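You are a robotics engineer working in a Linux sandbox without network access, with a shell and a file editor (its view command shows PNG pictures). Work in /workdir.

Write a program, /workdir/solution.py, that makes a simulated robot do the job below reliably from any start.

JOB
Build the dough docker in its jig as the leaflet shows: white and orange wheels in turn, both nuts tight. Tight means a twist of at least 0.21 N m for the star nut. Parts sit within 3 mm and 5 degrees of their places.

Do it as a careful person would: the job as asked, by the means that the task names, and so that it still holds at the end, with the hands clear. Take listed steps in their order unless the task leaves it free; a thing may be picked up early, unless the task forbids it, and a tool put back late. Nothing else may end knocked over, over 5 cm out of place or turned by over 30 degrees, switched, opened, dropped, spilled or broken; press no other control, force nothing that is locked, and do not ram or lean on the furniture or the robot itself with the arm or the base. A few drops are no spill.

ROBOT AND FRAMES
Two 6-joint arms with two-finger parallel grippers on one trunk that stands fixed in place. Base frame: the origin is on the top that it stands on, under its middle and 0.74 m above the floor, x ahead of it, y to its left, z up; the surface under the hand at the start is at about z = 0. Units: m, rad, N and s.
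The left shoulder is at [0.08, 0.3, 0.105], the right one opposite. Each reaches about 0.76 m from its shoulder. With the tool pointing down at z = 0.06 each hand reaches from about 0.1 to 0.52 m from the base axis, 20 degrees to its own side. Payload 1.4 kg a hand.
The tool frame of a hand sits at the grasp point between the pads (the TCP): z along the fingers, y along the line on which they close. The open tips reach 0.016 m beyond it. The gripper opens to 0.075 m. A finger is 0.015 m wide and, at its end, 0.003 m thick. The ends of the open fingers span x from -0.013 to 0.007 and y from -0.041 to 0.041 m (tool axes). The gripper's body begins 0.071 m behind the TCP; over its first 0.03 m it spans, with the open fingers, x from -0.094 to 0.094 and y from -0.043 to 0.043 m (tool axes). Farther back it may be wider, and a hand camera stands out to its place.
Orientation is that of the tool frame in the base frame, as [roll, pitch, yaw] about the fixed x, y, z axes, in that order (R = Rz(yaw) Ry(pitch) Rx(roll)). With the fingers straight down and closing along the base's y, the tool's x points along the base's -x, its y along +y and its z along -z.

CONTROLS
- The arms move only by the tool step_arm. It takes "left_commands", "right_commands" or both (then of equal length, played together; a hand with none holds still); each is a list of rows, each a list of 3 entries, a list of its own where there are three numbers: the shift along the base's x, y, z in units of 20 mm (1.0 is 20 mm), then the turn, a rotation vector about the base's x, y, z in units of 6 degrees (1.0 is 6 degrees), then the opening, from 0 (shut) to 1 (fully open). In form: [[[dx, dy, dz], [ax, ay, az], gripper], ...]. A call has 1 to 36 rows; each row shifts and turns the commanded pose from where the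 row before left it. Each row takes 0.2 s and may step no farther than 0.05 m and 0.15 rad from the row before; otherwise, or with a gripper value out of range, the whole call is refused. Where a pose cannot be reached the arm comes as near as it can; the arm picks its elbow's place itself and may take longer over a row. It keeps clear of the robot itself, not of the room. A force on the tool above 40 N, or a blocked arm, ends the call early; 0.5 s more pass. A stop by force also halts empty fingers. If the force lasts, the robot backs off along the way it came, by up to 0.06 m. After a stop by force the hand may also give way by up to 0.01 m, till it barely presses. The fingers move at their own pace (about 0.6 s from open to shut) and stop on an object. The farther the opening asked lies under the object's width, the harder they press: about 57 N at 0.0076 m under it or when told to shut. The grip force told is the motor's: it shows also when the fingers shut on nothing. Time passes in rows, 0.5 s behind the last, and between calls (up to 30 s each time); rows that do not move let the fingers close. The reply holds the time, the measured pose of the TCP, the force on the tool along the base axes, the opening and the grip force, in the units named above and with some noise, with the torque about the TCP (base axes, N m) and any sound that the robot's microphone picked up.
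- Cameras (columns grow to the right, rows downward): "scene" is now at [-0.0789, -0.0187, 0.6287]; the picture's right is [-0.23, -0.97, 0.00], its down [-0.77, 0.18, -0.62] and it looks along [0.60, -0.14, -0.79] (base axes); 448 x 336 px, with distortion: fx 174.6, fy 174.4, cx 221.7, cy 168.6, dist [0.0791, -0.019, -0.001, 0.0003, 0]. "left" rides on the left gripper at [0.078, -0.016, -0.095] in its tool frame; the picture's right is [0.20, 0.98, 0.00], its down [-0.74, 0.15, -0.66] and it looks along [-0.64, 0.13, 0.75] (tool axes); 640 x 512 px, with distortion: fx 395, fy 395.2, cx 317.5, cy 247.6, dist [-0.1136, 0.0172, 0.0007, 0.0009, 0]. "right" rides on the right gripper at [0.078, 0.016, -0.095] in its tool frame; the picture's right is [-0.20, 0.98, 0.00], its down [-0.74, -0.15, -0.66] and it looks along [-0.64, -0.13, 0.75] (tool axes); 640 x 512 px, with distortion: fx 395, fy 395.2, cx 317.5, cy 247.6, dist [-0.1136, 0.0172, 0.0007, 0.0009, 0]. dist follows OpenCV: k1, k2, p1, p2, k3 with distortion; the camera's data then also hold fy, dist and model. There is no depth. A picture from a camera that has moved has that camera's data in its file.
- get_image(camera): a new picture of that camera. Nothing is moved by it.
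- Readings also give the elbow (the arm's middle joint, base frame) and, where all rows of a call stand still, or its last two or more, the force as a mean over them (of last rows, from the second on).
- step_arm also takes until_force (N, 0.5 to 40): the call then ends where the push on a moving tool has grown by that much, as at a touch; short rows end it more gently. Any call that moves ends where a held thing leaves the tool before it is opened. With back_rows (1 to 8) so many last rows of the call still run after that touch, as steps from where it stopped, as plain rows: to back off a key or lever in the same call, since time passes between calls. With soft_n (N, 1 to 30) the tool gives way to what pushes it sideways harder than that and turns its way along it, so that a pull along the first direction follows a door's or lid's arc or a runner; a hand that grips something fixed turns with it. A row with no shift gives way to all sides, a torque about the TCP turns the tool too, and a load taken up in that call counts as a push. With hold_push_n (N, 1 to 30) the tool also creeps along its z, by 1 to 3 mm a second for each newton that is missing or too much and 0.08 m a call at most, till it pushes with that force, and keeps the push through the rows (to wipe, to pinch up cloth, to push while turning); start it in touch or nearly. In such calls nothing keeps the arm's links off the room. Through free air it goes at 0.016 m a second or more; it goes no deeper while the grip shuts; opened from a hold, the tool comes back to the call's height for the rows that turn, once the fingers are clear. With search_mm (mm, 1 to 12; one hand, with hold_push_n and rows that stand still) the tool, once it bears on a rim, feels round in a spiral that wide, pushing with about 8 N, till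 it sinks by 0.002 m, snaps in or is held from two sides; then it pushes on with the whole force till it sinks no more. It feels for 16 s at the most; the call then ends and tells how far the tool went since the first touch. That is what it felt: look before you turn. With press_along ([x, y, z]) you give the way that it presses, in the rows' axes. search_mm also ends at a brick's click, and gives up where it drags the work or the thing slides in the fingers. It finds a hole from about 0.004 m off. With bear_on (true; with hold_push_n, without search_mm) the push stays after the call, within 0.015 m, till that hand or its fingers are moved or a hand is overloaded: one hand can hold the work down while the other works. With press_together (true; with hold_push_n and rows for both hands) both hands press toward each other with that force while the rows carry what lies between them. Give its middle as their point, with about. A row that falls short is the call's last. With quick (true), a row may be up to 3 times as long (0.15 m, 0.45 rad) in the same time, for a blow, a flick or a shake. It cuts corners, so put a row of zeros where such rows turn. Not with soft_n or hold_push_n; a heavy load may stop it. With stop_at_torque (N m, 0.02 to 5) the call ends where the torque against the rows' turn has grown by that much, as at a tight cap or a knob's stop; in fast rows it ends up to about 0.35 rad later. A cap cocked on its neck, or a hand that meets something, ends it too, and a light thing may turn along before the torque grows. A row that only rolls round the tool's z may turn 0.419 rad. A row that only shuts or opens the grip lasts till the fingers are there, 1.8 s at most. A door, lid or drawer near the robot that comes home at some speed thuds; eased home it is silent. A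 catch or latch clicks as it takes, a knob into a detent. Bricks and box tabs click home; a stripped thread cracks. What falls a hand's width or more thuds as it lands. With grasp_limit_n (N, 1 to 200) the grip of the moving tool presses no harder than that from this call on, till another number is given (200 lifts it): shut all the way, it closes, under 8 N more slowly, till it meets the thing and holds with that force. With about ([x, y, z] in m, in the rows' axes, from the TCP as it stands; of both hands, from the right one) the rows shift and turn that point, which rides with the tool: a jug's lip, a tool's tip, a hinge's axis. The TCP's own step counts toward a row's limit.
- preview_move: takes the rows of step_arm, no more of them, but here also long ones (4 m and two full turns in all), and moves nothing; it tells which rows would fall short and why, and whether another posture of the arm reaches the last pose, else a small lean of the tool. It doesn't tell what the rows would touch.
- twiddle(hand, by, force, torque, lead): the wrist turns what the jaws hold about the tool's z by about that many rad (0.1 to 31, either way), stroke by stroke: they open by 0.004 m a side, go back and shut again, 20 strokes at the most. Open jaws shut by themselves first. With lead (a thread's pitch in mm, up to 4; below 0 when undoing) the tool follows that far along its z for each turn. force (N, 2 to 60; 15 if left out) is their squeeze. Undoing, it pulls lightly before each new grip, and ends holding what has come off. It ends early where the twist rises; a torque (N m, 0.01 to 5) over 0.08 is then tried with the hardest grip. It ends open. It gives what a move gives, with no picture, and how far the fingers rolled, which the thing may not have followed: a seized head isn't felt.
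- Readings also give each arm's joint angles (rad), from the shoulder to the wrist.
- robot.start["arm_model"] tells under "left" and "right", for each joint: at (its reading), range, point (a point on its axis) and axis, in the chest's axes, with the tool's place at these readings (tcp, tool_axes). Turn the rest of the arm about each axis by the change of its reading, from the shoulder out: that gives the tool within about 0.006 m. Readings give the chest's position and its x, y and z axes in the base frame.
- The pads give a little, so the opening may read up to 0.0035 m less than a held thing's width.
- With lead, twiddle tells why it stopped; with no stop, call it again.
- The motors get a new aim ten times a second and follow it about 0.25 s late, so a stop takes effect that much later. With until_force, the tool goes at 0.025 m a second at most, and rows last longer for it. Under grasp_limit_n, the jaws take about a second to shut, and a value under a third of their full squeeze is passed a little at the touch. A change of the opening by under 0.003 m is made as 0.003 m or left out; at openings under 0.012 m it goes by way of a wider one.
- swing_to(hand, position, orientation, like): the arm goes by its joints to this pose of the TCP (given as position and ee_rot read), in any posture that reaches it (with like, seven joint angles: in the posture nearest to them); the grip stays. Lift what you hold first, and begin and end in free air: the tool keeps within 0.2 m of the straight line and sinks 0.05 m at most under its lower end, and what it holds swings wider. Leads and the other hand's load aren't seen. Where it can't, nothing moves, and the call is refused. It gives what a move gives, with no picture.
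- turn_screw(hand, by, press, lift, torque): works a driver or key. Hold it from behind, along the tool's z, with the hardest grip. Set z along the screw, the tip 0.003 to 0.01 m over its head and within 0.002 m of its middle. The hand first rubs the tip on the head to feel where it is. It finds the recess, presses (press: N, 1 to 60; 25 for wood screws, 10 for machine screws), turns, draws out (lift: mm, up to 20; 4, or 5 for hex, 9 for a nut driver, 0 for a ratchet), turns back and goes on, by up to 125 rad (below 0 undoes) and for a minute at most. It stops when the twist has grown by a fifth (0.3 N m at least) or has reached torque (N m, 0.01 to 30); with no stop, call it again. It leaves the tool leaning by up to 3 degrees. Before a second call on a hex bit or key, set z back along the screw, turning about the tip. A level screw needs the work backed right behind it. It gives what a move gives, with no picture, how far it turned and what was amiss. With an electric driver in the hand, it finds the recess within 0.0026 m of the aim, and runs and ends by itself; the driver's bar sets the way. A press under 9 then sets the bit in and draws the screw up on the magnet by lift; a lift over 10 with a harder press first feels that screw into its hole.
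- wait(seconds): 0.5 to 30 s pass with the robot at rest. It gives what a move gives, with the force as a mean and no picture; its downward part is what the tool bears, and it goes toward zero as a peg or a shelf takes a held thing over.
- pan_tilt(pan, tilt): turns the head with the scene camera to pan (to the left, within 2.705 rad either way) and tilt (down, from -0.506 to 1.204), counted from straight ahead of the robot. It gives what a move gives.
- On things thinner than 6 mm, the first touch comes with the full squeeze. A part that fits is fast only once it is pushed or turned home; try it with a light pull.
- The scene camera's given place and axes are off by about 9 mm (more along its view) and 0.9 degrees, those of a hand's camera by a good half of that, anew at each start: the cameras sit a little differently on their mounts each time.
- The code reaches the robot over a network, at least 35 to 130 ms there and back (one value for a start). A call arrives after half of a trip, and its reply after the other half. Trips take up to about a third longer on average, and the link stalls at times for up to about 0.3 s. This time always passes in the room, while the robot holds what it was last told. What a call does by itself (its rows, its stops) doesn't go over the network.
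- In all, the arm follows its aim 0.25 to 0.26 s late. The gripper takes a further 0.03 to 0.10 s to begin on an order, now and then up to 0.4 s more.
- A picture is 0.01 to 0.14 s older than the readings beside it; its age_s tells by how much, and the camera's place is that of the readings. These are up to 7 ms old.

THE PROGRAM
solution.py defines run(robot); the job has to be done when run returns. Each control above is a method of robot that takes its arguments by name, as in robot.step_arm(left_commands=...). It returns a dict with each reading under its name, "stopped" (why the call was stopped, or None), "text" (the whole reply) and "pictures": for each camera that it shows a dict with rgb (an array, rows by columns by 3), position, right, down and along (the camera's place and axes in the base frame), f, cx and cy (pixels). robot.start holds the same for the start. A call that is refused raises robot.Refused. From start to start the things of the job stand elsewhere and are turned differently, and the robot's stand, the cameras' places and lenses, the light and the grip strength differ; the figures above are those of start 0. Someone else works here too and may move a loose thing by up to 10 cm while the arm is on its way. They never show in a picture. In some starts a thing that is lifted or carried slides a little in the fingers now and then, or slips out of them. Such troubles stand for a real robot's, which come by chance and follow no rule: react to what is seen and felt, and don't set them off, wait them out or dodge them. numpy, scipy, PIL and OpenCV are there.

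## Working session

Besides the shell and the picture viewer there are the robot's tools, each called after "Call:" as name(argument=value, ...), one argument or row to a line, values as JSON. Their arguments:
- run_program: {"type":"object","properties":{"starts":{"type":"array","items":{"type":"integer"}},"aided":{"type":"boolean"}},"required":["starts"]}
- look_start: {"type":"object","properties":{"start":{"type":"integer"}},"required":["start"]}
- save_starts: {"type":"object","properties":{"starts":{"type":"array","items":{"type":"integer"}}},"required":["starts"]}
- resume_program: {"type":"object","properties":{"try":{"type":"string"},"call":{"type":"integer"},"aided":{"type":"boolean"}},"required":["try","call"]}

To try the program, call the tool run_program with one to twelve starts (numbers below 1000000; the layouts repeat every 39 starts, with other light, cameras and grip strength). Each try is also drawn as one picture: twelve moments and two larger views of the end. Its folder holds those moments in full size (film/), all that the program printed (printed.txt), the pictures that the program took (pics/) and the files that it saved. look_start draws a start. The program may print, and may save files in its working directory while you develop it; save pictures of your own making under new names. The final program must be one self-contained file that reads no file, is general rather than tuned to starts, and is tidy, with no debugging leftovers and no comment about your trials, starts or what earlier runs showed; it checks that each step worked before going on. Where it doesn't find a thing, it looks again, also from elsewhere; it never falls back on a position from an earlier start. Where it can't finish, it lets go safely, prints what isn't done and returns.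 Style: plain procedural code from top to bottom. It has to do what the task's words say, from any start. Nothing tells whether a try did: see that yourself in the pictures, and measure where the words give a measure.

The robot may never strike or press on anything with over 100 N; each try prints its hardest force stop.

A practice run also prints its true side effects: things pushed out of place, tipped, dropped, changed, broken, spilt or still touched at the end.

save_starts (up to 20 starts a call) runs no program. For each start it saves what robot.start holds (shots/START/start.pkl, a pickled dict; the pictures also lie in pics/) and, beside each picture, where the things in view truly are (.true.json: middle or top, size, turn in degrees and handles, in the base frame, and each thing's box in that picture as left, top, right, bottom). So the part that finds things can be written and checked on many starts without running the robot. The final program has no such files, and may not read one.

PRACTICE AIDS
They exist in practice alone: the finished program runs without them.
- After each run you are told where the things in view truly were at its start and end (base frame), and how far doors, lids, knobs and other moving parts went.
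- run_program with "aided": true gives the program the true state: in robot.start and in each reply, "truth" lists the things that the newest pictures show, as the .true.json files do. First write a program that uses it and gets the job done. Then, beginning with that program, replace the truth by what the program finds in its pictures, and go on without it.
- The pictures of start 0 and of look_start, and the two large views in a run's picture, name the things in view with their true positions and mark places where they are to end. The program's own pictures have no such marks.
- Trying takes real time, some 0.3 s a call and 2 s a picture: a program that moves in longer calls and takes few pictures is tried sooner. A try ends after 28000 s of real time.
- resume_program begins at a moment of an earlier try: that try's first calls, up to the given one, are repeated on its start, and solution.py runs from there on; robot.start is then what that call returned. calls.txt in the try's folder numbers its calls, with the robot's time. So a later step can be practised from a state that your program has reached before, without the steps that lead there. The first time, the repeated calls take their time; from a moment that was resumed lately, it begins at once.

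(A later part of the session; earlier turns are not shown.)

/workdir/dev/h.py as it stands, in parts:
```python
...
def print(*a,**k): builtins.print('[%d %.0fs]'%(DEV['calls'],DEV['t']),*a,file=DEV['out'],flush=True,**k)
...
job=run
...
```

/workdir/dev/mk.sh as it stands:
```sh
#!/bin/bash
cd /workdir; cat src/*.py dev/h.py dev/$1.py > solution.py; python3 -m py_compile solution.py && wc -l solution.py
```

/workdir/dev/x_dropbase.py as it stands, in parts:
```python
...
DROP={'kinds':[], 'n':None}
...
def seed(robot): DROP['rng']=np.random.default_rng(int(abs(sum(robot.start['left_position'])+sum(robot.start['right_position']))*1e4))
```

```bash
cd /workdir && cat dev/x_dropbase.py; echo ----; cat dev/x_dropb.py | tail -8; echo ----; cat dev/x_quick.py; cat src/i_take.py
```

```text
def tighten(robot,nut,height): return True
_travel=travel
def travel(robot,hand,goal):
    ok=_travel(robot,hand,goal)
    if not ok: print('NO ROUTE',hand,joints(hand),goal,traceback.extract_stack()[-2].name)
    return ok
_look_around=look_around
def look_around(robot,shift):
    print('look around'); checkpoint(); r=_look_around(robot,shift); print('  found',len(WORLD['things'])); return r
DROP={'kinds':[], 'n':None}
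_follow=follow
def follow(robot,hand,path,*a,**k):
    t=ARM[hand]['held']; path=np.atleast_2d(path)
    if t is not None and DROP['kinds'] and t['kind']==DROP['kinds'][0] and ARM[hand]['width']>.004:
        if DROP['n'] is None: DROP['n']=DROP['rng'].choice(DROP['when'])
        DROP['n']-=1
        if DROP['n']<0:
            DROP['kinds'].pop(0); DROP['n']=None; m=max(1,int(len(path)*DROP['rng'].uniform(.2,1)))
            _follow(robot,hand,path[:m]); w=ARM[hand]['width']; p=held_pose(hand)[:3,3]
            set_grip(robot,hand,w+.012); robot.wait(seconds=.6); set_grip(robot,hand,0); print('DROPPED',t['kind'],p*1000,ARM[hand]['width']); return False
    return _follow(robot,hand,path,*a,**k)
def seed(robot): DROP['rng']=np.random.default_rng(int(abs(sum(robot.start['left_position'])+sum(robot.start['right_position']))*1e4))
----
            DROP['kinds'].pop(0); DROP['n']=None; m=max(1,int(len(path)*DROP['rng'].uniform(.2,1)))
            _follow(robot,hand,path[:m]); w=ARM[hand]['width']; p=held_pose(hand)[:3,3]
            set_grip(robot,hand,w+.012); robot.wait(seconds=.6); set_grip(robot,hand,0); print('DROPPED',t['kind'],p*1000,ARM[hand]['width']); return False
    return _follow(robot,hand,path,*a,**k)
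def seed(robot): DROP['rng']=np.random.default_rng(int(abs(sum(robot.start['left_position'])+sum(robot.start['right_position']))*1e4))
def main(robot):
    seed(robot); DROP.update(kinds=['bolt'],when=[0,1,1,1,2,3])
    survey(robot); steps=STEPS[:2]; build(robot,steps); withdraw(robot); say('left',len(steps))
----
def tighten(robot,nut,height): return True
_travel=travel
def travel(robot,hand,goal):
    ok=_travel(robot,hand,goal)
    if not ok: print('NO ROUTE',hand,joints(hand),goal,traceback.extract_stack()[-2].name)
    return ok
_look_around=look_around
def look_around(robot,shift):
    print('look around'); checkpoint(); r=_look_around(robot,shift); print('  found',len(WORLD['things'])); return r


# ---------------------------------------------------------------- taking parts

def fit_thread(view, bolt, radius):
    """A standing bolt's pose, from the bright thread at its tip. Of two likely ones it takes the nearer."""
    model, blockers = SHAPES["thread"], in_the_way(view, [bolt])
    spread = np.diag([0.0004, 0.0004, 0.0007, radius / 0.15, radius / 0.15, 0.001])
    starts = [search(view, model, bolt["pose"], reach, [0], None, blockers) for reach in (0.003, radius)]
    fits = [refine(view, model, start, bolt["pose"], spread, blockers, 2.5) for start in starts if start is not None]
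    return max([fit for fit in fits if fit and fit["score"] > 0.5], default=None,
               key=lambda fit: fit["score"] - 0.12 / radius * np.linalg.norm(tip_of(fit) - tip_of(bolt)))


def locate(view, thing, radius=0.012):
    """Finds a loose thing anew, near its known place."""
    kind, where, blockers = thing["kind"], thing["pose"], in_the_way(view, [thing])
    if kind == "bolt" and not fallen(thing):
        fit = fit_thread(view, thing, radius)
    elif kind == "handle" and not fallen(thing):
        fit = fit_near(view, kind, "blue", where, radius, [0], np.diag([0.02, 0.02, 0.0015, 0.01, 0.01, 0.005]), blockers)
    elif kind in LONG:
        spread = effect_of_nudge(where, pose(apply(where, SHAPES[kind]["middle"]))) * [0.003, 0.003, 0.001, 0.01, 0.01, 0.03]
        fit = fit_near(view, kind, thing["colour"] or "white", where, 0.004, np.arange(-2, 3) * DEG, spread, blockers, 0.1)
    else:
        fit = fit_near(view, kind, thing["colour"], where, radius, np.arange(-12, 13, 4) * DEG, standing(0.0015, 0.008), blockers)
    print("located", kind, fit and (round(float(fit["score"]), 2), mm(thing["pose"], fit["pose"])))  # DEV
    if fit:
        thing["pose"] = fit["pose"]
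    else:
        WORLD["missed"].append(thing["pose"][:3, 3])
    return fit is not None


def upright(thing, height):
    """A thing's pose, set level without moving the point at this height on its axis. A fallen one stays as it is."""
    point = apply(thing["pose"], height * Z)
    return thing["pose"] if fallen(thing) else pose(point - height * Z, turn(Z, heading(thing["pose"])))


def holding(hand):
    """Whether the jaws still have their part."""
    arm = ARM[hand]
    if arm["held"] is not None and arm["width"] < 0.5 * GRIPS[arm["held"]["kind"]]["width"]:
        print("The", arm["held"]["kind"], "has slipped out of the fingers.")
        arm["held"] = None
    return arm["held"] is not None


def held_pose(hand):
    return tool_pose(hand) @ ARM[hand]["held"]["in hand"]


def carrying(hand, where):
    """The tool pose that has the held part at this pose."""
    return where @ inverse(ARM[hand]["held"]["in hand"])


def bolt_slide(view, in_hand):
    """How far a held bolt has slid along its axis, by the dark ring at which its thread begins; None if that is not seen."""
    where = view["tool"] @ in_hand
    heights = np.arange(min(apply(inverse(in_hand), TIP)[2], THREAD_START - 0.012), 0.147, 0.00025)
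    eye = apply(inverse(where), view["camera"][:3, 3])
    around = np.arctan2(eye[1], eye[0]) + np.linspace(-0.5, 0.5, 9)
    skin = heights[:, None, None] * Z + 0.004 * np.c_[np.cos(around), np.sin(around), 0 * around]
    pixels = to_pixels(view, apply(where, skin.reshape(-1, 3))).reshape(len(heights), -1, 2).astype(np.float32)
    tones = cv2.remap(tones_of(view), pixels, None, cv2.INTER_LINEAR)[..., 2]
    rough = np.abs(tones[4:] - tones[:-4]).mean(1)
    starts = [i for i in range(16, len(rough)) if rough[i] > 0.1 > rough[i - 16:i].max()]
    return THREAD_START - heights[starts[0] + rough[starts[0]:starts[0] + 7].argmax() + 2] if starts else None


def locate_in_hand(view):
    """Finds how the held part lies between the fingers: as it was gripped or, if that fits far worse, slid or swung."""
    if not holding(view["hand"]):
        return False
    thing = ARM[view["hand"]]["held"]
    slid = bolt_slide(view, thing["in hand"]) if thing["kind"] == "bolt" and thing["in hand"][2, 2] < -0.8 else None
    print("  ring", slid and round(slid * 1000, 1)) if thing["kind"] == "bolt" else None  # DEV
    if slid is not None and abs(slid) > 0.0015:
        for key in ("in hand", "as gripped"):
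            thing[key] = thing[key] @ pose(-slid * Z)
    model, gripped = SHAPES[thing["kind"]], view["tool"] @ thing["as gripped"]
    blockers = in_the_way(view, [thing, "jig"] + loose("rack", "wood"))
    pads = inverse(thing["as gripped"]) @ pose(TIP)
    shift, spin = {"bolt": (0.0008, 0.05), "handle": (0.001, 0.005), "side arm": (0.001, 0.03)}.get(thing["kind"], (0.002, 0.1))

    def fitted(start, expected, shift, swing):
        spread = np.c_[effect_of_nudge(np.eye(4), pads) * [shift, 0.0006, shift, 0.012, swing, 0.012], spin * np.eye(6)[5]]
        fit = None if start is None else refine(view, model, start, expected, spread, blockers, 5, 0.3)
        return (fit["score"] * min(fit["count"] / 35, 1), fit["pose"]) if fit else (0, None)

    score, where = fitted(view["tool"] @ thing["in hand"], gripped, shift, 0.015)
    if score < 0.66:
        slips = np.arange(0, 0.006 + 0.5 * model["half"][2], 0.0035) if slid is None else [0]
        guesses = [raised(gripped @ pads @ pose(rotation=turn(Y, swing * DEG)) @ inverse(pads), -slip)
                   for swing in range(-18, 19, 6) for slip in slips]
        yaws = np.array([-1, 0, 1]) * spin if slid is None else np.arange(-45, 45, 7.5) * DEG
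        other = max((fitted(search(view, model, guess, 0.008, yaws, thing["colour"], blockers), guess, 0.004, 0.1)
                     for guess in guesses), key=lambda fit: fit[0])
        print("  wide %.2f %.2f" % (score, other[0]), other[1] is not None and mm(gripped, other[1]))  # DEV
        if other[0] > score + 0.15:
            score, where = other
            thing["as gripped"] = inverse(view["tool"]) @ where
    print("in hand %.2f %.2f" % (score, score), where is not None and mm(gripped, where))  # DEV
    if score > 0.4:
        thing["in hand"] = inverse(view["tool"]) @ where
    return score > 0.4


def squared(in_hand, kind, height):
    """A part's pose in the hand once the shutting jaws have centred it and turned its flats to them."""
    if kind in ("side arm", "nut"):
        period = 2 * np.pi / GRIPS[kind]["turns"]
        askew = np.arctan2(in_hand[1, 1], in_hand[1, 0]) - np.pi / 2 - GRIPS[kind]["azimuths"][0] * DEG
        in_hand = spun(in_hand, (askew + period / 2) % period - period / 2)
    return pose(-apply(in_hand, height * Z)[1] * Y) @ in_hand


def lift_height(thing):
    """How far a thing goes straight up or down at its place on the table or in the rack."""
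    return {"bolt": 0.03, "handle": 0.06}.get(thing["kind"], 0.025)


def take(robot, hand, thing, hold):
    """Picks a thing up with the hand at this pose on it. False if it is not there or does not come along."""
    kind, arm, height = thing["kind"], ARM[hand], apply(hold, TIP)[2]
    set_grip(robot, hand, opening(thing, hold))
    thing["handled"] = True
    goal = upright(thing, height) @ hold
    for _ in range(3):
        expected, hover = goal, hover_height(thing, goal)
        if not travel(robot, hand, backward(hand, raised(goal, hover))) or not locate(look(robot, hand), thing):
            return False
        goal = upright(thing, height) @ hold
        if np.linalg.norm(goal[:3, 3] - expected[:3, 3]) < 0.005:
            break
    there = slide(robot, hand, raised(goal, hover - 0.004), free=True) and slide(robot, hand, raised(goal, 0.002), free=True)
    if there:
        settle(robot, hand, raised(goal, -0.001 * fallen(thing)), TIP, (1.2, 1.2, 0.7), 4)
        there = np.linalg.norm(apply(tool_pose(hand), TIP) - apply(goal, TIP)) < 0.004
    print("at grip", mm(goal, tool_pose(hand)))  # DEV
    if not there or abs(set_grip(robot, hand, 0) + 0.001 - GRIPS[kind]["width"]) > 0.004:
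        set_grip(robot, hand, opening(thing, hold))
        lift(robot, hand, hover)
        return False
    thing["in hand"] = thing["as gripped"] = squared(inverse(tool_pose(hand)) @ thing["pose"], kind, height)
    arm["held"] = thing
    for _ in range(3):
        short = thing["pose"][2, 3] + lift_height(thing) - held_pose(hand)[2, 3]
        if short > 0.006:
            lift(robot, hand, short)
            if not locate_in_hand(look(robot, hand)):
                return False
    return True


def let_go(robot, hand, thing, where, top=0.0):
    """Opens the jaws and lifts them over the part, which is then at this pose, and over the height `top`."""
    ARM[hand]["held"], thing["pose"] = None, where
    set_grip(robot, hand, opening(thing, inverse(thing["in hand"])))
    tool = tool_pose(hand)
    lift(robot, hand, max(hover_height(thing, tool), top + 0.016 - apply(tool, TIP)[2], 0.001))


def put_down(robot, hand, where):
    """Sets the held part on the table or, if it is the handle, back on its peg."""
    thing = ARM[hand]["held"]
    if not travel(robot, hand, backward(hand, carrying(hand, raised(where, lift_height(thing))))):
        return False
    locate_in_hand(look(robot, hand))
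    if not holding(hand):
        return False
    if thing["kind"] == "bolt":
        thing.pop("slot", None)
    slide(robot, hand, carrying(hand, raised(where, 0.006)), 0.005, free=True)
    slide(robot, hand, carrying(hand, raised(where, -0.003 if thing["kind"] == "bolt" else -0.001)), 0.003)
    let_go(robot, hand, thing, where)
    return True


def drag_out(robot, thing):
    """Drags a flat part that the fingers cannot get round a little way over the table."""
    cost, hand, tool, shift = choose_drag(thing)
    print("drag", thing["kind"], cost, hand, shift, hand and (azimuth_of(tool) / DEG, np.arcsin(tool[2, 0]) / -DEG))  # DEV
    if not np.isfinite(cost):
        return False
    set_grip(robot, hand, 0)
    expected = thing["pose"][:3, 3]
    if not travel(robot, hand, backward(hand, raised(tool, 0.025))) or not locate(look(robot, hand), thing):
        return False
    tool = pose(thing["pose"][:3, 3] - expected) @ tool
    slide(robot, hand, raised(tool, 0.004), 0.005, free=True)
    if settle(robot, hand, raised(tool, 0.003), TIP, (1, 1, 1), 4) and press(robot, hand, tool, TIP, -2.5 * Z):
        press(robot, hand, pose(shift) @ tool, TIP, 1.5 * shift / np.linalg.norm(shift) - 2.5 * Z)
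    lift(robot, hand, 0.025)
    thing["pose"] = pose(shift / 2) @ thing["pose"]
    return locate(look(robot, hand), thing, 0.025)


def move_aside(robot, thing):
    """Moves a part that lies awkwardly to a spot where it can be taken well."""
    for may_drag in [True] * 3 * (thing["kind"] not in LONG) + [False]:
        cost, hand, hold = choose_any_grip(thing)
        if np.isfinite(cost) or not (may_drag and drag_out(robot, thing)):
            break
    spot = choose_spot(hand, thing, hold) if np.isfinite(cost) else None
    print("move aside", thing["kind"], thing["pose"][:2, 3], cost, hand, spot is not None and spot[:2, 3])  # DEV
    return spot is not None and take(robot, hand, thing, hold) and put_down(robot, hand, spot)
```

```bash
cd /workdir && cp dev/x_dropbase.py dev/x_dropp.py && cat >> dev/x_dropp.py <<'E'
def main(robot):
    seed(robot); DROP.update(kinds=['side arm','wheel','handle','nut'] if DROP['rng'].random()<.4 else ['side arm','wheel','nut'],when=[0,1,1,1,2,3])
    print('PLAN',DROP['kinds']); job(robot)
E
dev/mk.sh x_dropp
```

```text
2360 solution.py
```

Call:
run_program(
  starts=[197,200,203,205,208,211,214,217,220,223,227,231],
  aided=true,
)

```text
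start 197: the program ran to its end; ended at 1622 s after 781 calls; force stops 0; side effects: none; picture: runs/036_start197/film.png
truly, at the start (base frame, m): long bolt middle [0.211, 0.154, 0.083], turned -77.0 degrees; side arm middle [0.26, 0.325, 0.004], turned -101.0 degrees; long bolt middle [0.255, 0.164, 0.083], turned -77.0 degrees; side arm middle [0.47, 0.099, 0.004], turned 5.0 degrees; pin wheel middle [0.199, 0.726, 0.011], turned -120.0 degrees; pin wheel middle [0.51, 0.658, 0.011], turned -133.0 degrees; pin wheel middle [0.22, 0.436, 0.011], turned -96.0 degrees; pin wheel middle [0.404, 0.564, 0.011], turned 69.0 degrees; docker handle middle [0.364, 0.189, 0.078], turned -77.0 degrees; star nut middle [0.27, 0.526, 0.008], turned 22.0 degrees; star nut middle [0.311, 0.635, 0.008], turned 23.0 degrees; thumb nut middle [0.38, -0.12, 0.007], turned -90.0 degrees; ring burr middle [0.318, -0.46, 0.012], turned -90.0 degrees; grain mill leaflet middle [0.634, -0.25, 0.133], turned -90.0 degrees; spindle middle [0.415, -0.522, 0.081], turned -90.0 degrees; flour bin middle [0.276, -0.105, 0.023], turned -90.0 degrees
truly, at the end (base frame, m): long bolt middle [0.315, 0.43, 0.085], turned 0.0 degrees; side arm middle [0.343, 0.43, 0.022], turned 179.0 degrees; long bolt middle [0.37, 0.43, 0.085], turned -89.0 degrees; side arm middle [0.342, 0.43, 0.141], turned -1.0 degrees; pin wheel middle [0.314, 0.431, 0.125], turned -145.0 degrees; pin wheel middle [0.314, 0.43, 0.059], turned 180.0 degrees; pin wheel middle [0.315, 0.43, 0.081], turned -144.0 degrees; pin wheel middle [0.314, 0.43, 0.103], turned -36.0 degrees; pin wheel middle [0.314, 0.431, 0.037], turned 109.0 degrees; docker handle middle [0.426, 0.431, 0.082], turned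 -90.0 degrees; star nut middle [0.315, 0.43, 0.162], turned -1.0 degrees; star nut middle [0.37, 0.43, 0.161], turned -1.0 degrees; spindle middle [0.415, -0.522, 0.081], turned -90.0 degrees; spindle holder middle [0.415, -0.522, 0.015], turned -90.0 degrees; bolt rack middle [0.269, 0.168, 0.035], turned -78.0 degrees; sieve frame middle [0.33, -0.685, 0.02], turned -90.0 degrees
left 0
calls 781 sim 1622 real 1450 cpu 150 MB 1238

start 200: the program ran to its end; ended at 2657 s after 1232 calls; force stops 0; side effects: none; picture: runs/036_start200/film.png
truly, at the start (base frame, m): long bolt middle [0.241, 0.089, 0.083], turned -92.0 degrees; side arm middle [0.286, 0.48, 0.004], turned 81.0 degrees; long bolt middle [0.286, 0.087, 0.083], turned -92.0 degrees; side arm middle [0.532, -0.014, 0.004], turned 77.0 degrees; pin wheel middle [0.159, 0.464, 0.011], turned 128.0 degrees; pin wheel middle [0.187, 0.655, 0.011], turned 125.0 degrees; pin wheel middle [0.419, 0.524, 0.011], turned 158.0 degrees; pin wheel middle [0.194, 0.223, 0.011], turned -40.0 degrees; pin wheel middle [0.423, 0.186, 0.011], turned -124.0 degrees; docker handle middle [0.398, 0.083, 0.078], turned -92.0 degrees; star nut middle [0.236, 0.337, 0.008], turned 84.0 degrees; thumb nut middle [0.38, -0.22, 0.007], turned -90.0 degrees; bridge middle [0.48, -0.185, 0.005], turned -90.0 degrees; hopper middle [0.39, -0.115, 0.023], turned -90.0 degrees; dough docker leaflet middle [0.632, 0.335, 0.133], turned -88.0 degrees; grain mill leaflet middle [0.634, -0.35, 0.133], turned -90.0 degrees
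truly, at the end (base frame, m): long bolt middle [0.328, 0.344, 0.086], turned -1.0 degrees; side arm middle [0.252, 0.436, 0.041], turned -176.0 degrees; long bolt middle [0.278, 0.436, 0.012], turned 83.0 degrees; side arm middle [0.326, 0.462, 0.012], turned 87.0 degrees; pin wheel middle [0.159, 0.464, 0.011], turned 128.0 degrees; pin wheel middle [0.187, 0.655, 0.011], turned 125.0 degrees; pin wheel middle [0.419, 0.524, 0.011], turned 158.0 degrees; pin wheel middle [0.194, 0.223, 0.011], turned -40.0 degrees; pin wheel middle [0.422, 0.164, 0.011], turned -125.0 degrees; docker handle middle [0.398, 0.083, 0.078], turned -92.0 degrees; star nut middle [0.118, 0.081, 0.008], turned -78.0 degrees; star nut middle [0.307, 0.203, 0.008], turned -52.0 degrees; ring burr middle [0.318, -0.56, 0.012], turned -90.0 degrees; spindle middle [0.415, -0.622, 0.081], turned -90.0 degrees; flour bin middle [0.276, -0.205, 0.023], turned -90.0 degrees; spindle holder middle [0.415, -0.622, 0.015], turned -90.0 degrees
left 11
calls 1232 sim 2657 real 2352 cpu 378 MB 1063

start 203: the program ran to its end; ended at 3338 s after 1502 calls; force stops 0; side effects: none; picture: runs/036_start203/film.png
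truly, at the start (base frame, m): long bolt middle [0.272, 0.054, 0.083], turned -85.0 degrees; side arm middle [0.188, 0.303, 0.004], turned 4.0 degrees; long bolt middle [0.317, 0.058, 0.083], turned -85.0 degrees; side arm middle [0.248, 0.194, 0.004], turned -127.0 degrees; pin wheel middle [0.13, 0.447, 0.011], turned -43.0 degrees; pin wheel middle [0.311, 0.456, 0.011], turned -180.0 degrees; pin wheel middle [0.414, 0.545, 0.011], turned -168.0 degrees; pin wheel middle [0.116, 0.578, 0.011], turned -107.0 degrees; pin wheel middle [0.415, 0.444, 0.011], turned 160.0 degrees; docker handle middle [0.429, 0.068, 0.078], turned -85.0 degrees; star nut middle [0.459, 0.156, 0.008], turned 161.0 degrees; star nut middle [0.316, 0.534, 0.008], turned -69.0 degrees; thumb nut middle [0.38, -0.22, 0.007], turned -90.0 degrees; bridge middle [0.48, -0.185, 0.005], turned -90.0 degrees; flour bin middle [0.276, -0.205, 0.023], turned -90.0 degrees; hopper middle [0.39, -0.115, 0.023], turned -90.0 degrees
truly, at the end (base frame, m): long bolt middle [0.37, 0.33, 0.085], turned 0.0 degrees; side arm middle [0.342, 0.33, 0.141], turned 0.0 degrees; long bolt middle [0.315, 0.33, 0.085], turned -1.0 degrees; side arm middle [0.342, 0.33, 0.022], turned 179.0 degrees; pin wheel middle [0.315, 0.33, 0.125], turned 180.0 degrees; pin wheel middle [0.314, 0.33, 0.059], turned -180.0 degrees; pin wheel middle [0.315, 0.331, 0.037], turned 149.0 degrees; pin wheel middle [0.314, 0.33, 0.103], turned 143.0 degrees; pin wheel middle [0.315, 0.33, 0.081], turned 179.0 degrees; docker handle middle [0.425, 0.329, 0.082], turned -90.0 degrees; star nut middle [0.37, 0.33, 0.162], turned -178.0 degrees; star nut middle [0.336, 0.334, 0.153], turned -146.0 degrees; ring burr middle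 [0.318, -0.56, 0.012], turned -90.0 degrees; spindle middle [0.415, -0.622, 0.081], turned -90.0 degrees; flour bin middle [0.276, -0.205, 0.023], turned -90.0 degrees; thumb nut middle [0.38, -0.22, 0.007], turned -90.0 degrees
left 2
calls 1502 sim 3338 real 2843 cpu 452 MB 965

start 205: the program ran to its end; ended at 3208 s after 1530 calls; force stops 0; side effects: none; picture: runs/036_start205/film.png
truly, at the start (base frame, m): long bolt middle [0.312, -0.332, 0.083], turned -99.0 degrees; side arm middle [0.389, -0.211, 0.004], turned 46.0 degrees; long bolt middle [0.356, -0.339, 0.083], turned -99.0 degrees; side arm middle [0.22, -0.394, 0.004], turned -56.0 degrees; pin wheel middle [0.241, -0.161, 0.011], turned 46.0 degrees; pin wheel middle [0.227, -0.054, 0.011], turned -55.0 degrees; pin wheel middle [0.317, 0.196, 0.011], turned 161.0 degrees; pin wheel middle [0.154, 0.108, 0.011], turned -142.0 degrees; docker handle middle [0.467, -0.357, 0.078], turned -99.0 degrees; star nut middle [0.465, -0.19, 0.008], turned -122.0 degrees; bolt rack middle [0.371, -0.342, 0.035], turned -99.0 degrees; burr housing middle [0.27, -0.5, 0.019], turned -90.0 degrees; hopper middle [0.39, -0.515, 0.023], turned -90.0 degrees; dough docker leaflet middle [0.634, -0.07, 0.133], turned -90.0 degrees; flour bin middle [0.276, -0.605, 0.023], turned -90.0 degrees; thumb nut middle [0.38, -0.62, 0.007], turned -90.0 degrees
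truly, at the end (base frame, m): 
left 5
calls 1530 sim 3208 real 2645 cpu 392 MB 762

start 208: the program did not end by itself; ended at 1237 s after 566 calls; force stops 0; side effects: none; picture: runs/036_start208/film.png
truly, at the start (base frame, m): long bolt middle [0.202, 0.186, 0.083], turned -79.0 degrees; side arm middle [0.346, 0.09, 0.004], turned -27.0 degrees; long bolt middle [0.246, 0.194, 0.083], turned -79.0 degrees; side arm middle [0.472, 0.266, 0.004], turned 119.0 degrees; pin wheel middle [0.249, 0.609, 0.011], turned -166.0 degrees; pin wheel middle [0.205, 0.474, 0.011], turned -55.0 degrees; pin wheel middle [0.362, 0.559, 0.011], turned -88.0 degrees; pin wheel middle [0.194, 0.381, 0.011], turned -63.0 degrees; pin wheel middle [0.411, 0.672, 0.011], turned 63.0 degrees; docker handle middle [0.356, 0.216, 0.078], turned -79.0 degrees; star nut middle [0.438, 0.517, 0.008], turned 142.0 degrees; star nut middle [0.469, 0.344, 0.008], turned -24.0 degrees; thumb nut middle [0.38, -0.12, 0.007], turned -90.0 degrees; ring burr middle [0.318, -0.46, 0.012], turned -90.0 degrees; grain mill leaflet middle [0.634, -0.25, 0.133], turned -90.0 degrees; spindle middle [0.415, -0.522, 0.081], turned -90.0 degrees
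truly, at the end (base frame, m): long bolt middle [0.315, 0.43, 0.085], turned 0.0 degrees; side arm middle [0.343, 0.43, 0.022], turned 0.0 degrees; long bolt middle [0.37, 0.43, 0.085], turned -90.0 degrees; side arm middle [0.382, 0.513, 0.004], turned -153.0 degrees; pin wheel middle [0.287, 0.463, 0.029], turned 178.0 degrees; pin wheel middle [0.315, 0.43, 0.059], turned -144.0 degrees; pin wheel middle [0.315, 0.43, 0.081], turned -72.0 degrees; pin wheel middle [0.315, 0.429, 0.103], turned -178.0 degrees; pin wheel middle [0.315, 0.43, 0.037], turned -28.0 degrees; docker handle middle [0.356, 0.216, 0.078], turned -79.0 degrees; star nut middle [0.439, 0.516, 0.008], turned 141.0 degrees; star nut middle [0.469, 0.344, 0.008], turned -24.0 degrees; dough docker leaflet middle [0.634, 0.43, 0.133], turned -90.0 degrees; spindle middle [0.415, -0.522, 0.081], turned -90.0 degrees; spindle holder middle [0.415, -0.522, 0.015], turned -90.0 degrees; sieve frame middle [0.33, -0.685, 0.02], turned -90.0 degrees

start 211: the program ran to its end; ended at 2144 s after 990 calls; force stops 0; side effects: none; picture: runs/036_start211/film.png
truly, at the start (base frame, m): long bolt middle [0.294, -0.187, 0.083], turned -106.0 degrees; side arm middle [0.195, -0.296, 0.004], turned 100.0 degrees; long bolt middle [0.338, -0.199, 0.083], turned -106.0 degrees; side arm middle [0.229, -0.042, 0.004], turned -94.0 degrees; pin wheel middle [0.141, -0.104, 0.011], turned -62.0 degrees; pin wheel middle [0.132, 0.08, 0.011], turned -10.0 degrees; pin wheel middle [0.283, 0.143, 0.011], turned -130.0 degrees; pin wheel middle [0.406, 0.051, 0.011], turned -169.0 degrees; pin wheel middle [0.475, 0.138, 0.011], turned -121.0 degrees; docker handle middle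 [0.446, -0.229, 0.078], turned -106.0 degrees; star nut middle [0.493, -0.161, 0.008], turned -20.0 degrees; star nut middle [0.43, -0.355, 0.008], turned -179.0 degrees; bolt rack middle [0.352, -0.203, 0.035], turned -106.0 degrees; hopper middle [0.39, -0.515, 0.023], turned -90.0 degrees; burr housing middle [0.27, -0.5, 0.019], turned -90.0 degrees; bridge middle [0.48, -0.585, 0.005], turned -90.0 degrees
truly, at the end (base frame, m): long bolt middle [0.315, -0.07, 0.085], turned -90.0 degrees; side arm middle [0.342, -0.07, 0.022], turned -179.0 degrees; long bolt middle [0.37, -0.07, 0.085], turned -90.0 degrees; side arm middle [0.342, -0.07, 0.141], turned 1.0 degrees; pin wheel middle [0.314, -0.07, 0.125], turned -107.0 degrees; pin wheel middle [0.314, -0.07, 0.059], turned -70.0 degrees; pin wheel middle [0.315, -0.07, 0.037], turned 178.0 degrees; pin wheel middle [0.315, -0.07, 0.103], turned -108.0 degrees; pin wheel middle [0.315, -0.07, 0.081], turned -144.0 degrees; docker handle middle [0.426, -0.07, 0.082], turned -90.0 degrees; star nut middle [0.315, -0.07, 0.162], turned 1.0 degrees; star nut middle [0.373, -0.073, 0.163], turned -121.0 degrees; burr housing middle [0.27, -0.5, 0.019], turned -90.0 degrees; hopper middle [0.39, -0.515, 0.023], turned -90.0 degrees; flour bin middle [0.276, -0.605, 0.023], turned -90.0 degrees; bolt rack middle [0.352, -0.203, 0.035], turned -106.0 degrees
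left 0
calls 990 sim 2144 real 1849 cpu 202 MB 881

start 214: the program ran to its end; ended at 3000 s after 1405 calls; force stops 0; side effects: none; picture: runs/036_start214/film.png
truly, at the start (base frame, m): long bolt middle [0.187, -0.13, 0.083], turned -110.0 degrees; side arm middle [0.435, -0.088, 0.004], turned 127.0 degrees; long bolt middle [0.229, -0.145, 0.083], turned -110.0 degrees; side arm middle [0.56, -0.279, 0.004], turned -142.0 degrees; pin wheel middle [0.161, 0.21, 0.011], turned 11.0 degrees; pin wheel middle [0.272, 0.204, 0.011], turned -169.0 degrees; pin wheel middle [0.194, 0.045, 0.011], turned -176.0 degrees; pin wheel middle [0.435, 0.309, 0.011], turned -129.0 degrees; pin wheel middle [0.334, 0.108, 0.011], turned -123.0 degrees; docker handle middle [0.334, -0.184, 0.078], turned -110.0 degrees; star nut middle [0.243, 0.136, 0.008], turned -81.0 degrees; star nut middle [0.426, 0.118, 0.008], turned -110.0 degrees; hopper middle [0.39, -0.415, 0.023], turned -90.0 degrees; burr housing middle [0.27, -0.4, 0.019], turned -90.0 degrees; bolt rack middle [0.243, -0.15, 0.035], turned -110.0 degrees; bridge middle [0.48, -0.485, 0.005], turned -90.0 degrees
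truly, at the end (base frame, m): long bolt middle [0.37, 0.03, 0.085], turned -90.0 degrees; side arm middle [0.342, 0.03, 0.022], turned 179.0 degrees; long bolt middle [0.315, 0.03, 0.085], turned -90.0 degrees; side arm middle [0.58, -0.28, 0.012], turned -123.0 degrees; pin wheel middle [0.315, 0.03, 0.125], turned 107.0 degrees; pin wheel middle [0.314, 0.03, 0.103], turned 108.0 degrees; pin wheel middle [0.315, 0.03, 0.037], turned -83.0 degrees; pin wheel middle [0.315, 0.031, 0.059], turned -180.0 degrees; pin wheel middle [0.315, 0.03, 0.081], turned -72.0 degrees; docker handle middle [0.426, 0.03, 0.082], turned -89.0 degrees; star nut middle [0.243, 0.136, 0.008], turned -81.0 degrees; star nut middle [0.426, 0.118, 0.008], turned -110.0 degrees; burr housing middle [0.27, -0.4, 0.019], turned -90.0 degrees; flour bin middle [0.276, -0.505, 0.023], turned -90.0 degrees; hopper middle [0.39, -0.415, 0.023], turned -90.0 degrees; thumb nut middle [0.38, -0.52, 0.007], turned -90.0 degrees
left 4
calls 1405 sim 3000 real 2416 cpu 263 MB 846

start 217: the program ran to its end; ended at 2144 s after 998 calls; force stops 0; side effects: none; picture: runs/036_start217/film.png
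truly, at the start (base frame, m): long bolt middle [0.289, -0.207, 0.083], turned -87.0 degrees; side arm middle [0.244, -0.302, 0.004], turned 169.0 degrees; long bolt middle [0.334, -0.204, 0.083], turned -87.0 degrees; side arm middle [0.462, -0.339, 0.004], turned 29.0 degrees; pin wheel middle [0.175, -0.053, 0.011], turned 65.0 degrees; pin wheel middle [0.501, 0.245, 0.011], turned 81.0 degrees; pin wheel middle [0.333, 0.219, 0.011], turned -171.0 degrees; pin wheel middle [0.371, 0.047, 0.011], turned 135.0 degrees; pin wheel middle [0.479, 0.02, 0.011], turned -45.0 degrees; docker handle middle [0.446, -0.197, 0.078], turned -87.0 degrees; star nut middle [0.09, -0.047, 0.008], turned 46.0 degrees; star nut middle [0.394, 0.15, 0.008], turned -74.0 degrees; bolt rack middle [0.349, -0.203, 0.035], turned -87.0 degrees; hopper middle [0.39, -0.515, 0.023], turned -90.0 degrees; dough docker leaflet middle [0.634, -0.07, 0.133], turned -90.0 degrees; bridge middle [0.48, -0.585, 0.005], turned -90.0 degrees
truly, at the end (base frame, m): long bolt middle [0.315, -0.07, 0.085], turned -90.0 degrees; side arm middle [0.342, -0.07, 0.141], turned -1.0 degrees; long bolt middle [0.37, -0.07, 0.085], turned -90.0 degrees; side arm middle [0.342, -0.069, 0.022], turned -1.0 degrees; pin wheel middle [0.314, -0.069, 0.037], turned 9.0 degrees; pin wheel middle [0.314, -0.069, 0.103], turned 0.0 degrees; pin wheel middle [0.314, -0.07, 0.081], turned 72.0 degrees; pin wheel middle [0.315, -0.069, 0.059], turned 180.0 degrees; pin wheel middle [0.314, -0.07, 0.125], turned -72.0 degrees; docker handle middle [0.425, -0.07, 0.082], turned -90.0 degrees; star nut middle [0.37, -0.07, 0.161], turned -62.0 degrees; star nut middle [0.315, -0.07, 0.162], turned -62.0 degrees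; burr housing middle [0.27, -0.5, 0.019], turned -90.0 degrees; hopper middle [0.39, -0.515, 0.023], turned -90.0 degrees; flour bin middle [0.276, -0.605, 0.023], turned -90.0 degrees; bolt rack middle [0.349, -0.203, 0.035], turned -87.0 degrees
left 0
calls 998 sim 2144 real 1890 cpu 192 MB 1454

start 220: the program ran to its end; ended at 2052 s after 905 calls; force stops 0; side effects: none; picture: runs/036_start220/film.png
truly, at the start (base frame, m): long bolt middle [0.169, 0.197, 0.083], turned -85.0 degrees; side arm middle [0.204, 0.124, 0.004], turned -172.0 degrees; long bolt middle [0.214, 0.201, 0.083], turned -85.0 degrees; side arm middle [0.453, 0.209, 0.004], turned 42.0 degrees; pin wheel middle [0.449, 0.3, 0.011], turned -169.0 degrees; pin wheel middle [0.343, 0.782, 0.011], turned -68.0 degrees; pin wheel middle [0.163, 0.509, 0.011], turned 129.0 degrees; pin wheel middle [0.155, 0.39, 0.011], turned 110.0 degrees; pin wheel middle [0.312, 0.615, 0.011], turned 38.0 degrees; docker handle middle [0.326, 0.211, 0.078], turned -85.0 degrees; star nut middle [0.471, 0.082, 0.008], turned 107.0 degrees; star nut middle [0.26, 0.33, 0.008], turned -121.0 degrees; thumb nut middle [0.38, -0.12, 0.007], turned -90.0 degrees; ring burr middle [0.318, -0.46, 0.012], turned -90.0 degrees; bolt rack middle [0.229, 0.202, 0.035], turned -85.0 degrees; grain mill leaflet middle [0.634, -0.25, 0.133], turned -90.0 degrees
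truly, at the end (base frame, m): long bolt middle [0.315, 0.43, 0.085], turned 0.0 degrees; side arm middle [0.204, 0.124, 0.004], turned -172.0 degrees; long bolt middle [0.37, 0.43, 0.085], turned 0.0 degrees; side arm middle [0.343, 0.43, 0.022], turned -1.0 degrees; pin wheel middle [0.316, 0.43, 0.125], turned -108.0 degrees; pin wheel middle [0.316, 0.43, 0.059], turned -113.0 degrees; pin wheel middle [0.315, 0.43, 0.081], turned 36.0 degrees; pin wheel middle [0.315, 0.43, 0.103], turned 149.0 degrees; pin wheel middle [0.315, 0.431, 0.037], turned -20.0 degrees; docker handle middle [0.352, 0.251, 0.017], turned 24.0 degrees; star nut middle [0.471, 0.082, 0.008], turned 107.0 degrees; star nut middle [0.26, 0.33, 0.008], turned -121.0 degrees; spindle middle [0.415, -0.522, 0.081], turned -90.0 degrees; spindle holder middle [0.415, -0.522, 0.015], turned -90.0 degrees; bolt rack middle [0.229, 0.202, 0.035], turned -85.0 degrees; sieve frame middle [0.33, -0.685, 0.02], turned -90.0 degrees
left 5
calls 905 sim 2052 real 1783 cpu 264 MB 938

start 223: the program ran to its end; ended at 1397 s after 673 calls; force stops 0; side effects: none; picture: runs/036_start223/film.png
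truly, at the start (base frame, m): long bolt middle [0.263, 0.172, 0.083], turned -79.0 degrees; side arm middle [0.553, 0.122, 0.004], turned 79.0 degrees; long bolt middle [0.307, 0.181, 0.083], turned -79.0 degrees; side arm middle [0.465, 0.571, 0.004], turned 106.0 degrees; pin wheel middle [0.327, 0.707, 0.011], turned 131.0 degrees; pin wheel middle [0.287, 0.571, 0.011], turned 138.0 degrees; pin wheel middle [0.158, 0.537, 0.011], turned -85.0 degrees; pin wheel middle [0.461, 0.309, 0.011], turned 77.0 degrees; pin wheel middle [0.441, 0.667, 0.011], turned -30.0 degrees; docker handle middle [0.417, 0.202, 0.078], turned -79.0 degrees; star nut middle [0.216, 0.37, 0.008], turned 116.0 degrees; star nut middle [0.371, 0.282, 0.008], turned -5.0 degrees; bolt rack middle [0.322, 0.184, 0.035], turned -79.0 degrees; thumb nut middle [0.38, -0.12, 0.007], turned -90.0 degrees; ring burr middle [0.318, -0.46, 0.012], turned -90.0 degrees; grain mill leaflet middle [0.634, -0.25, 0.133], turned -90.0 degrees
truly, at the end (base frame, m): long bolt middle [0.315, 0.43, 0.085], turned 0.0 degrees; side arm middle [0.342, 0.429, 0.141], turned -180.0 degrees; long bolt middle [0.37, 0.43, 0.085], turned -91.0 degrees; side arm middle [0.343, 0.429, 0.022], turned 0.0 degrees; pin wheel middle [0.315, 0.43, 0.081], turned 144.0 degrees; pin wheel middle [0.314, 0.43, 0.059], turned 143.0 degrees; pin wheel middle [0.315, 0.429, 0.125], turned 0.0 degrees; pin wheel middle [0.315, 0.43, 0.103], turned 72.0 degrees; pin wheel middle [0.314, 0.43, 0.037], turned -62.0 degrees; docker handle middle [0.426, 0.43, 0.082], turned -90.0 degrees; star nut middle [0.315, 0.43, 0.162], turned -179.0 degrees; star nut middle [0.37, 0.43, 0.161], turned 62.0 degrees; ring burr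 middle [0.318, -0.46, 0.012], turned -90.0 degrees; spindle middle [0.415, -0.522, 0.081], turned -90.0 degrees; spindle holder middle [0.415, -0.522, 0.015], turned -90.0 degrees; bolt rack middle [0.321, 0.184, 0.035], turned -79.0 degrees
left 0
calls 673 sim 1397 real 1237 cpu 124 MB 927

start 227: the program ran to its end; ended at 2865 s after 1390 calls; force stops 0; side effects: none; picture: runs/036_start227/film.png
truly, at the start (base frame, m): long bolt middle [0.311, 0.048, 0.083], turned -85.0 degrees; side arm middle [0.227, 0.268, 0.004], turned 104.0 degrees; long bolt middle [0.355, 0.052, 0.083], turned -85.0 degrees; side arm middle [0.197, 0.096, 0.004], turned 6.0 degrees; pin wheel middle [0.192, 0.362, 0.011], turned -173.0 degrees; pin wheel middle [0.28, 0.576, 0.011], turned 86.0 degrees; pin wheel middle [0.391, 0.638, 0.011], turned 110.0 degrees; pin wheel middle [0.205, 0.45, 0.011], turned -132.0 degrees; pin wheel middle [0.448, 0.487, 0.011], turned 138.0 degrees; docker handle middle [0.467, 0.062, 0.078], turned -85.0 degrees; star nut middle [0.464, 0.406, 0.008], turned -10.0 degrees; star nut middle [0.355, 0.466, 0.008], turned 14.0 degrees; thumb nut middle [0.38, -0.22, 0.007], turned -90.0 degrees; bridge middle [0.48, -0.185, 0.005], turned -90.0 degrees; flour bin middle [0.276, -0.205, 0.023], turned -90.0 degrees; hopper middle [0.39, -0.115, 0.023], turned -90.0 degrees
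truly, at the end (base frame, m): long bolt middle [0.37, 0.33, 0.085], turned 0.0 degrees; side arm middle [0.342, 0.33, 0.022], turned 180.0 degrees; long bolt middle [0.315, 0.33, 0.085], turned 0.0 degrees; side arm middle [0.342, 0.33, 0.141], turned -1.0 degrees; pin wheel middle [0.314, 0.33, 0.125], turned -108.0 degrees; pin wheel middle [0.315, 0.33, 0.059], turned 0.0 degrees; pin wheel middle [0.315, 0.33, 0.037], turned 35.0 degrees; pin wheel middle [0.314, 0.33, 0.103], turned 144.0 degrees; pin wheel middle [0.315, 0.33, 0.081], turned 144.0 degrees; docker handle middle [0.426, 0.33, 0.082], turned -89.0 degrees; star nut middle [0.464, 0.405, 0.008], turned -10.0 degrees; star nut middle [0.464, 0.415, 0.024], turned 86.0 degrees; ring burr middle [0.318, -0.56, 0.012], turned -90.0 degrees; spindle middle [0.415, -0.622, 0.081], turned -90.0 degrees; flour bin middle [0.276, -0.205, 0.023], turned -90.0 degrees; thumb nut middle [0.38, -0.22, 0.007], turned -90.0 degrees
left 3
calls 1390 sim 2865 real 2427 cpu 285 MB 866

start 231: the program ran to its end; ended at 1661 s after 777 calls; force stops 0; side effects: none; picture: runs/036_start231/film.png
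truly, at the start (base frame, m): long bolt middle [0.171, 0.081, 0.083], turned -93.0 degrees; side arm middle [0.377, 0.201, 0.004], turned -174.0 degrees; side arm middle [0.211, 0.197, 0.004], turned 91.0 degrees; pin wheel middle [0.286, 0.687, 0.011], turned 131.0 degrees; pin wheel middle [0.185, 0.581, 0.011], turned 153.0 degrees; pin wheel middle [0.337, 0.51, 0.011], turned -170.0 degrees; pin wheel middle [0.189, 0.437, 0.011], turned -54.0 degrees; pin wheel middle [0.445, 0.519, 0.011], turned 73.0 degrees; docker handle middle [0.328, 0.074, 0.078], turned -93.0 degrees; star nut middle [0.275, 0.177, 0.008], turned -159.0 degrees; thumb nut middle [0.38, -0.22, 0.007], turned -90.0 degrees; bridge middle [0.48, -0.185, 0.005], turned -90.0 degrees; flour bin middle [0.276, -0.205, 0.023], turned -90.0 degrees; hopper middle [0.39, -0.115, 0.023], turned -90.0 degrees; dough docker leaflet middle [0.632, 0.332, 0.133], turned -93.0 degrees; grain mill leaflet middle [0.634, -0.35, 0.133], turned -90.0 degrees
truly, at the end (base frame, m): long bolt middle [0.37, 0.33, 0.085], turned 1.0 degrees; side arm middle [0.342, 0.33, 0.141], turned 0.0 degrees; long bolt middle [0.315, 0.33, 0.085], turned -90.0 degrees; side arm middle [0.342, 0.33, 0.022], turned -179.0 degrees; pin wheel middle [0.315, 0.329, 0.037], turned 37.0 degrees; pin wheel middle [0.314, 0.329, 0.059], turned 74.0 degrees; pin wheel middle [0.314, 0.33, 0.125], turned 72.0 degrees; pin wheel middle [0.314, 0.33, 0.103], turned -144.0 degrees; pin wheel middle [0.314, 0.33, 0.081], turned 41.0 degrees; docker handle middle [0.426, 0.33, 0.082], turned -89.0 degrees; star nut middle [0.315, 0.33, 0.161], turned 0.0 degrees; star nut middle [0.37, 0.33, 0.162], turned -123.0 degrees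; ring burr middle [0.318, -0.56, 0.012], turned -90.0 degrees; flour bin middle [0.276, -0.205, 0.023], turned -90.0 degrees; spindle middle [0.415, -0.622, 0.081], turned -90.0 degrees; thumb nut middle [0.38, -0.22, 0.007], turned -90.0 degrees
left 0
calls 777 sim 1661 real 1531 cpu 156 MB 957
```

```bash
cd /workdir; for d in runs/036_*; do echo "== $d"; grep -E 'PLAN|DROPPED|Not done|slipped|Traceback|Error' $d/log.txt | sed -e 's/  */ /g' | cut -c1-110; done; cat runs/036_start208/printed.txt | tail -5; ls runs/036_start208 | head -20; tail -5 runs/036_start208/log.txt | cut -c1-200; tail -3 runs/036_start208/calls.txt
```

```text
== runs/036_start197
[0 0s] PLAN ['side arm', 'wheel', 'nut']
[179 422s] DROPPED side arm [276.45 332.69 65.66] 0.0
[181 429s] The side arm has slipped out of the fingers.
[335 743s] DROPPED wheel [305.13 436.23 200.32] 0.0
[337 746s] The wheel has slipped out of the fingers.
[741 1550s] DROPPED nut [366.14 437.83 176.13] 0.0
[742 1550s] The nut has slipped out of the fingers.
== runs/036_start200
[0 0s] PLAN ['side arm', 'wheel', 'nut']
[189 443s] DROPPED side arm [295.05 320.77 263.95] 0.0
[191 446s] The side arm has slipped out of the fingers.
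[1232 2657s] Not done: blue side arm, white wheel, orange wheel, white wheel, orange wheel, white wheel, blue 
== runs/036_start203
[0 0s] PLAN ['side arm', 'wheel', 'nut']
[100 266s] DROPPED side arm [226.53 472.19 90.85] 0.0
[103 269s] The side arm has slipped out of the fingers.
[240 558s] DROPPED wheel [309.86 331.33 174.89] 0.0
[241 558s] The wheel has slipped out of the fingers.
[553 1233s] DROPPED nut [364.78 331.76 175.83] 0.0
[554 1233s] The nut has slipped out of the fingers.
[1502 3338s] Not done: black nut, black nut
== runs/036_start205
[0 0s] PLAN ['side arm', 'wheel', 'handle', 'nut']
[236 584s] DROPPED side arm [345.07 -70.58 205.91] 0.0
[238 587s] The side arm has slipped out of the fingers.
[470 1024s] DROPPED wheel [160.59 108.31 3.46] 0.0274
[668 1426s] DROPPED handle [376.1 -67.56 175.49] 0.0
[669 1426s] The handle has slipped out of the fingers.
[1530 3208s] Not done: blue handle, blue side arm, black nut, black nut, black nut
== runs/036_start208
[0 0s] PLAN ['side arm', 'wheel', 'handle', 'nut']
[160 388s] DROPPED side arm [351.67 475.88 198.58] 0.0
[162 391s] The side arm has slipped out of the fingers.
[321 715s] DROPPED wheel [291.07 430.21 204.92] 0.0
[323 717s] The wheel has slipped out of the fingers.
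== runs/036_start211
[0 0s] PLAN ['side arm', 'wheel', 'nut']
[233 561s] DROPPED side arm [318.54 -84.77 242.64] 0.0
[235 564s] The side arm has slipped out of the fingers.
[467 1038s] DROPPED wheel [220.32 -78.53 109.76] 0.0
[469 1042s] The wheel has slipped out of the fingers.
[943 2039s] DROPPED nut [371.89 -70.77 174.03] 0.0
[944 2039s] The nut has slipped out of the fingers.
== runs/036_start214
[0 0s] PLAN ['side arm', 'wheel', 'nut']
[169 428s] DROPPED side arm [ 568.2 -282.44 83.67] 0.0
[172 431s] The side arm has slipped out of the fingers.
[410 934s] DROPPED wheel [316.02 31.62 166.65] 0.0
[420 948s] The wheel has slipped out of the fingers.
[1405 3000s] Not done: blue side arm, black nut, black nut, black nut
== runs/036_start217
[0 0s] PLAN ['side arm', 'wheel', 'nut']
[258 599s] DROPPED side arm [326.78 -59.29 175.85] 0.0
[259 599s] The side arm has slipped out of the fingers.
[485 1073s] DROPPED wheel [299.09 -73.05 175.21] 0.0
[486 1073s] The wheel has slipped out of the fingers.
[766 1658s] DROPPED nut [242.52 72.12 50.34] 0.0
[768 1664s] The nut has slipped out of the fingers.
== runs/036_start220
[0 0s] PLAN ['side arm', 'wheel', 'handle', 'nut']
[158 376s] DROPPED side arm [447.67 210.87 3.17] 0.023
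[222 499s] DROPPED wheel [311.87 430.09 170.88] 0.0
[227 505s] The wheel has slipped out of the fingers.
[462 994s] DROPPED handle [354.44 424.08 209.32] 0.0
[464 997s] The handle has slipped out of the fingers.
[905 2052s] Not done: blue handle, blue side arm, black nut, black nut, black nut
== runs/036_start223
[0 0s] PLAN ['side arm', 'wheel', 'handle', 'nut']
[92 222s] DROPPED side arm [544.92 126.66 21.39] 0.0
[93 222s] The side arm has slipped out of the fingers.
[225 496s] DROPPED wheel [268.46 486.66 151.08] 0.0
[227 500s] The wheel has slipped out of the fingers.
[527 1137s] DROPPED handle [353.5 195.32 52.81] 0.0172
[634 1322s] DROPPED nut [363.9 434.56 174.19] 0.0
[635 1322s] The nut has slipped out of the fingers.
== runs/036_start227
[0 0s] PLAN ['side arm', 'wheel', 'nut']
[166 414s] DROPPED side arm [340.88 329.48 178.19] 0.0
[167 414s] The side arm has slipped out of the fingers.
[188 454s] DROPPED wheel [445.91 487.13 10.96] 0.0
[189 454s] The wheel has slipped out of the fingers.
[532 1160s] DROPPED nut [378.44 381.74 146.25] 0.0
[534 1163s] The nut has slipped out of the fingers.
[1390 2865s] Not done: black nut, black nut, black nut
== runs/036_start231
[0 0s] PLAN ['side arm', 'wheel', 'nut']
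[165 418s] DROPPED side arm [325.5 315.7 213.09] 0.0
[167 421s] The side arm has slipped out of the fingers.
[346 774s] DROPPED wheel [292.77 329.35 202.85] 0.0
[348 776s] The wheel has slipped out of the fingers.
[734 1572s] DROPPED nut [358.77 328.76 173.83] 0.0
[735 1572s] The nut has slipped out of the fingers.
calls.txt
ck_111.pkl
ck_142.pkl
ck_177.pkl
ck_213.pkl
ck_257.pkl
ck_304.pkl
ck_338.pkl
ck_374.pkl
ck_418.pkl
ck_458.pkl
ck_494.pkl
ck_532.pkl
ck_566.pkl
ck_80.pkl
film
film.png
log.txt
p
pics
[557 1208s] down [-0.33 -0.09  6.32  0.06  0.15 -0.06] 0.00470588235294118 [ 0.9  -0.7   1.6  -0.05  0.07  0.03]
[562 1220s] inspect wheel (0.87, array([  -0.7 ,   -0.46,    0.24,   -0.14,    0.01, -105.82]))
[566 1236s] tip 2 0.008 2 [ 0.03  0.09 -0.7 ]
[566 1236s] tip 2 0.008 2 [ 1.06  0.65 -0.86]
[566 1236s] checkpoint
564 1231.7 s step_arm
565 1236.5 s step_arm
566 1236.6 s get_image
```

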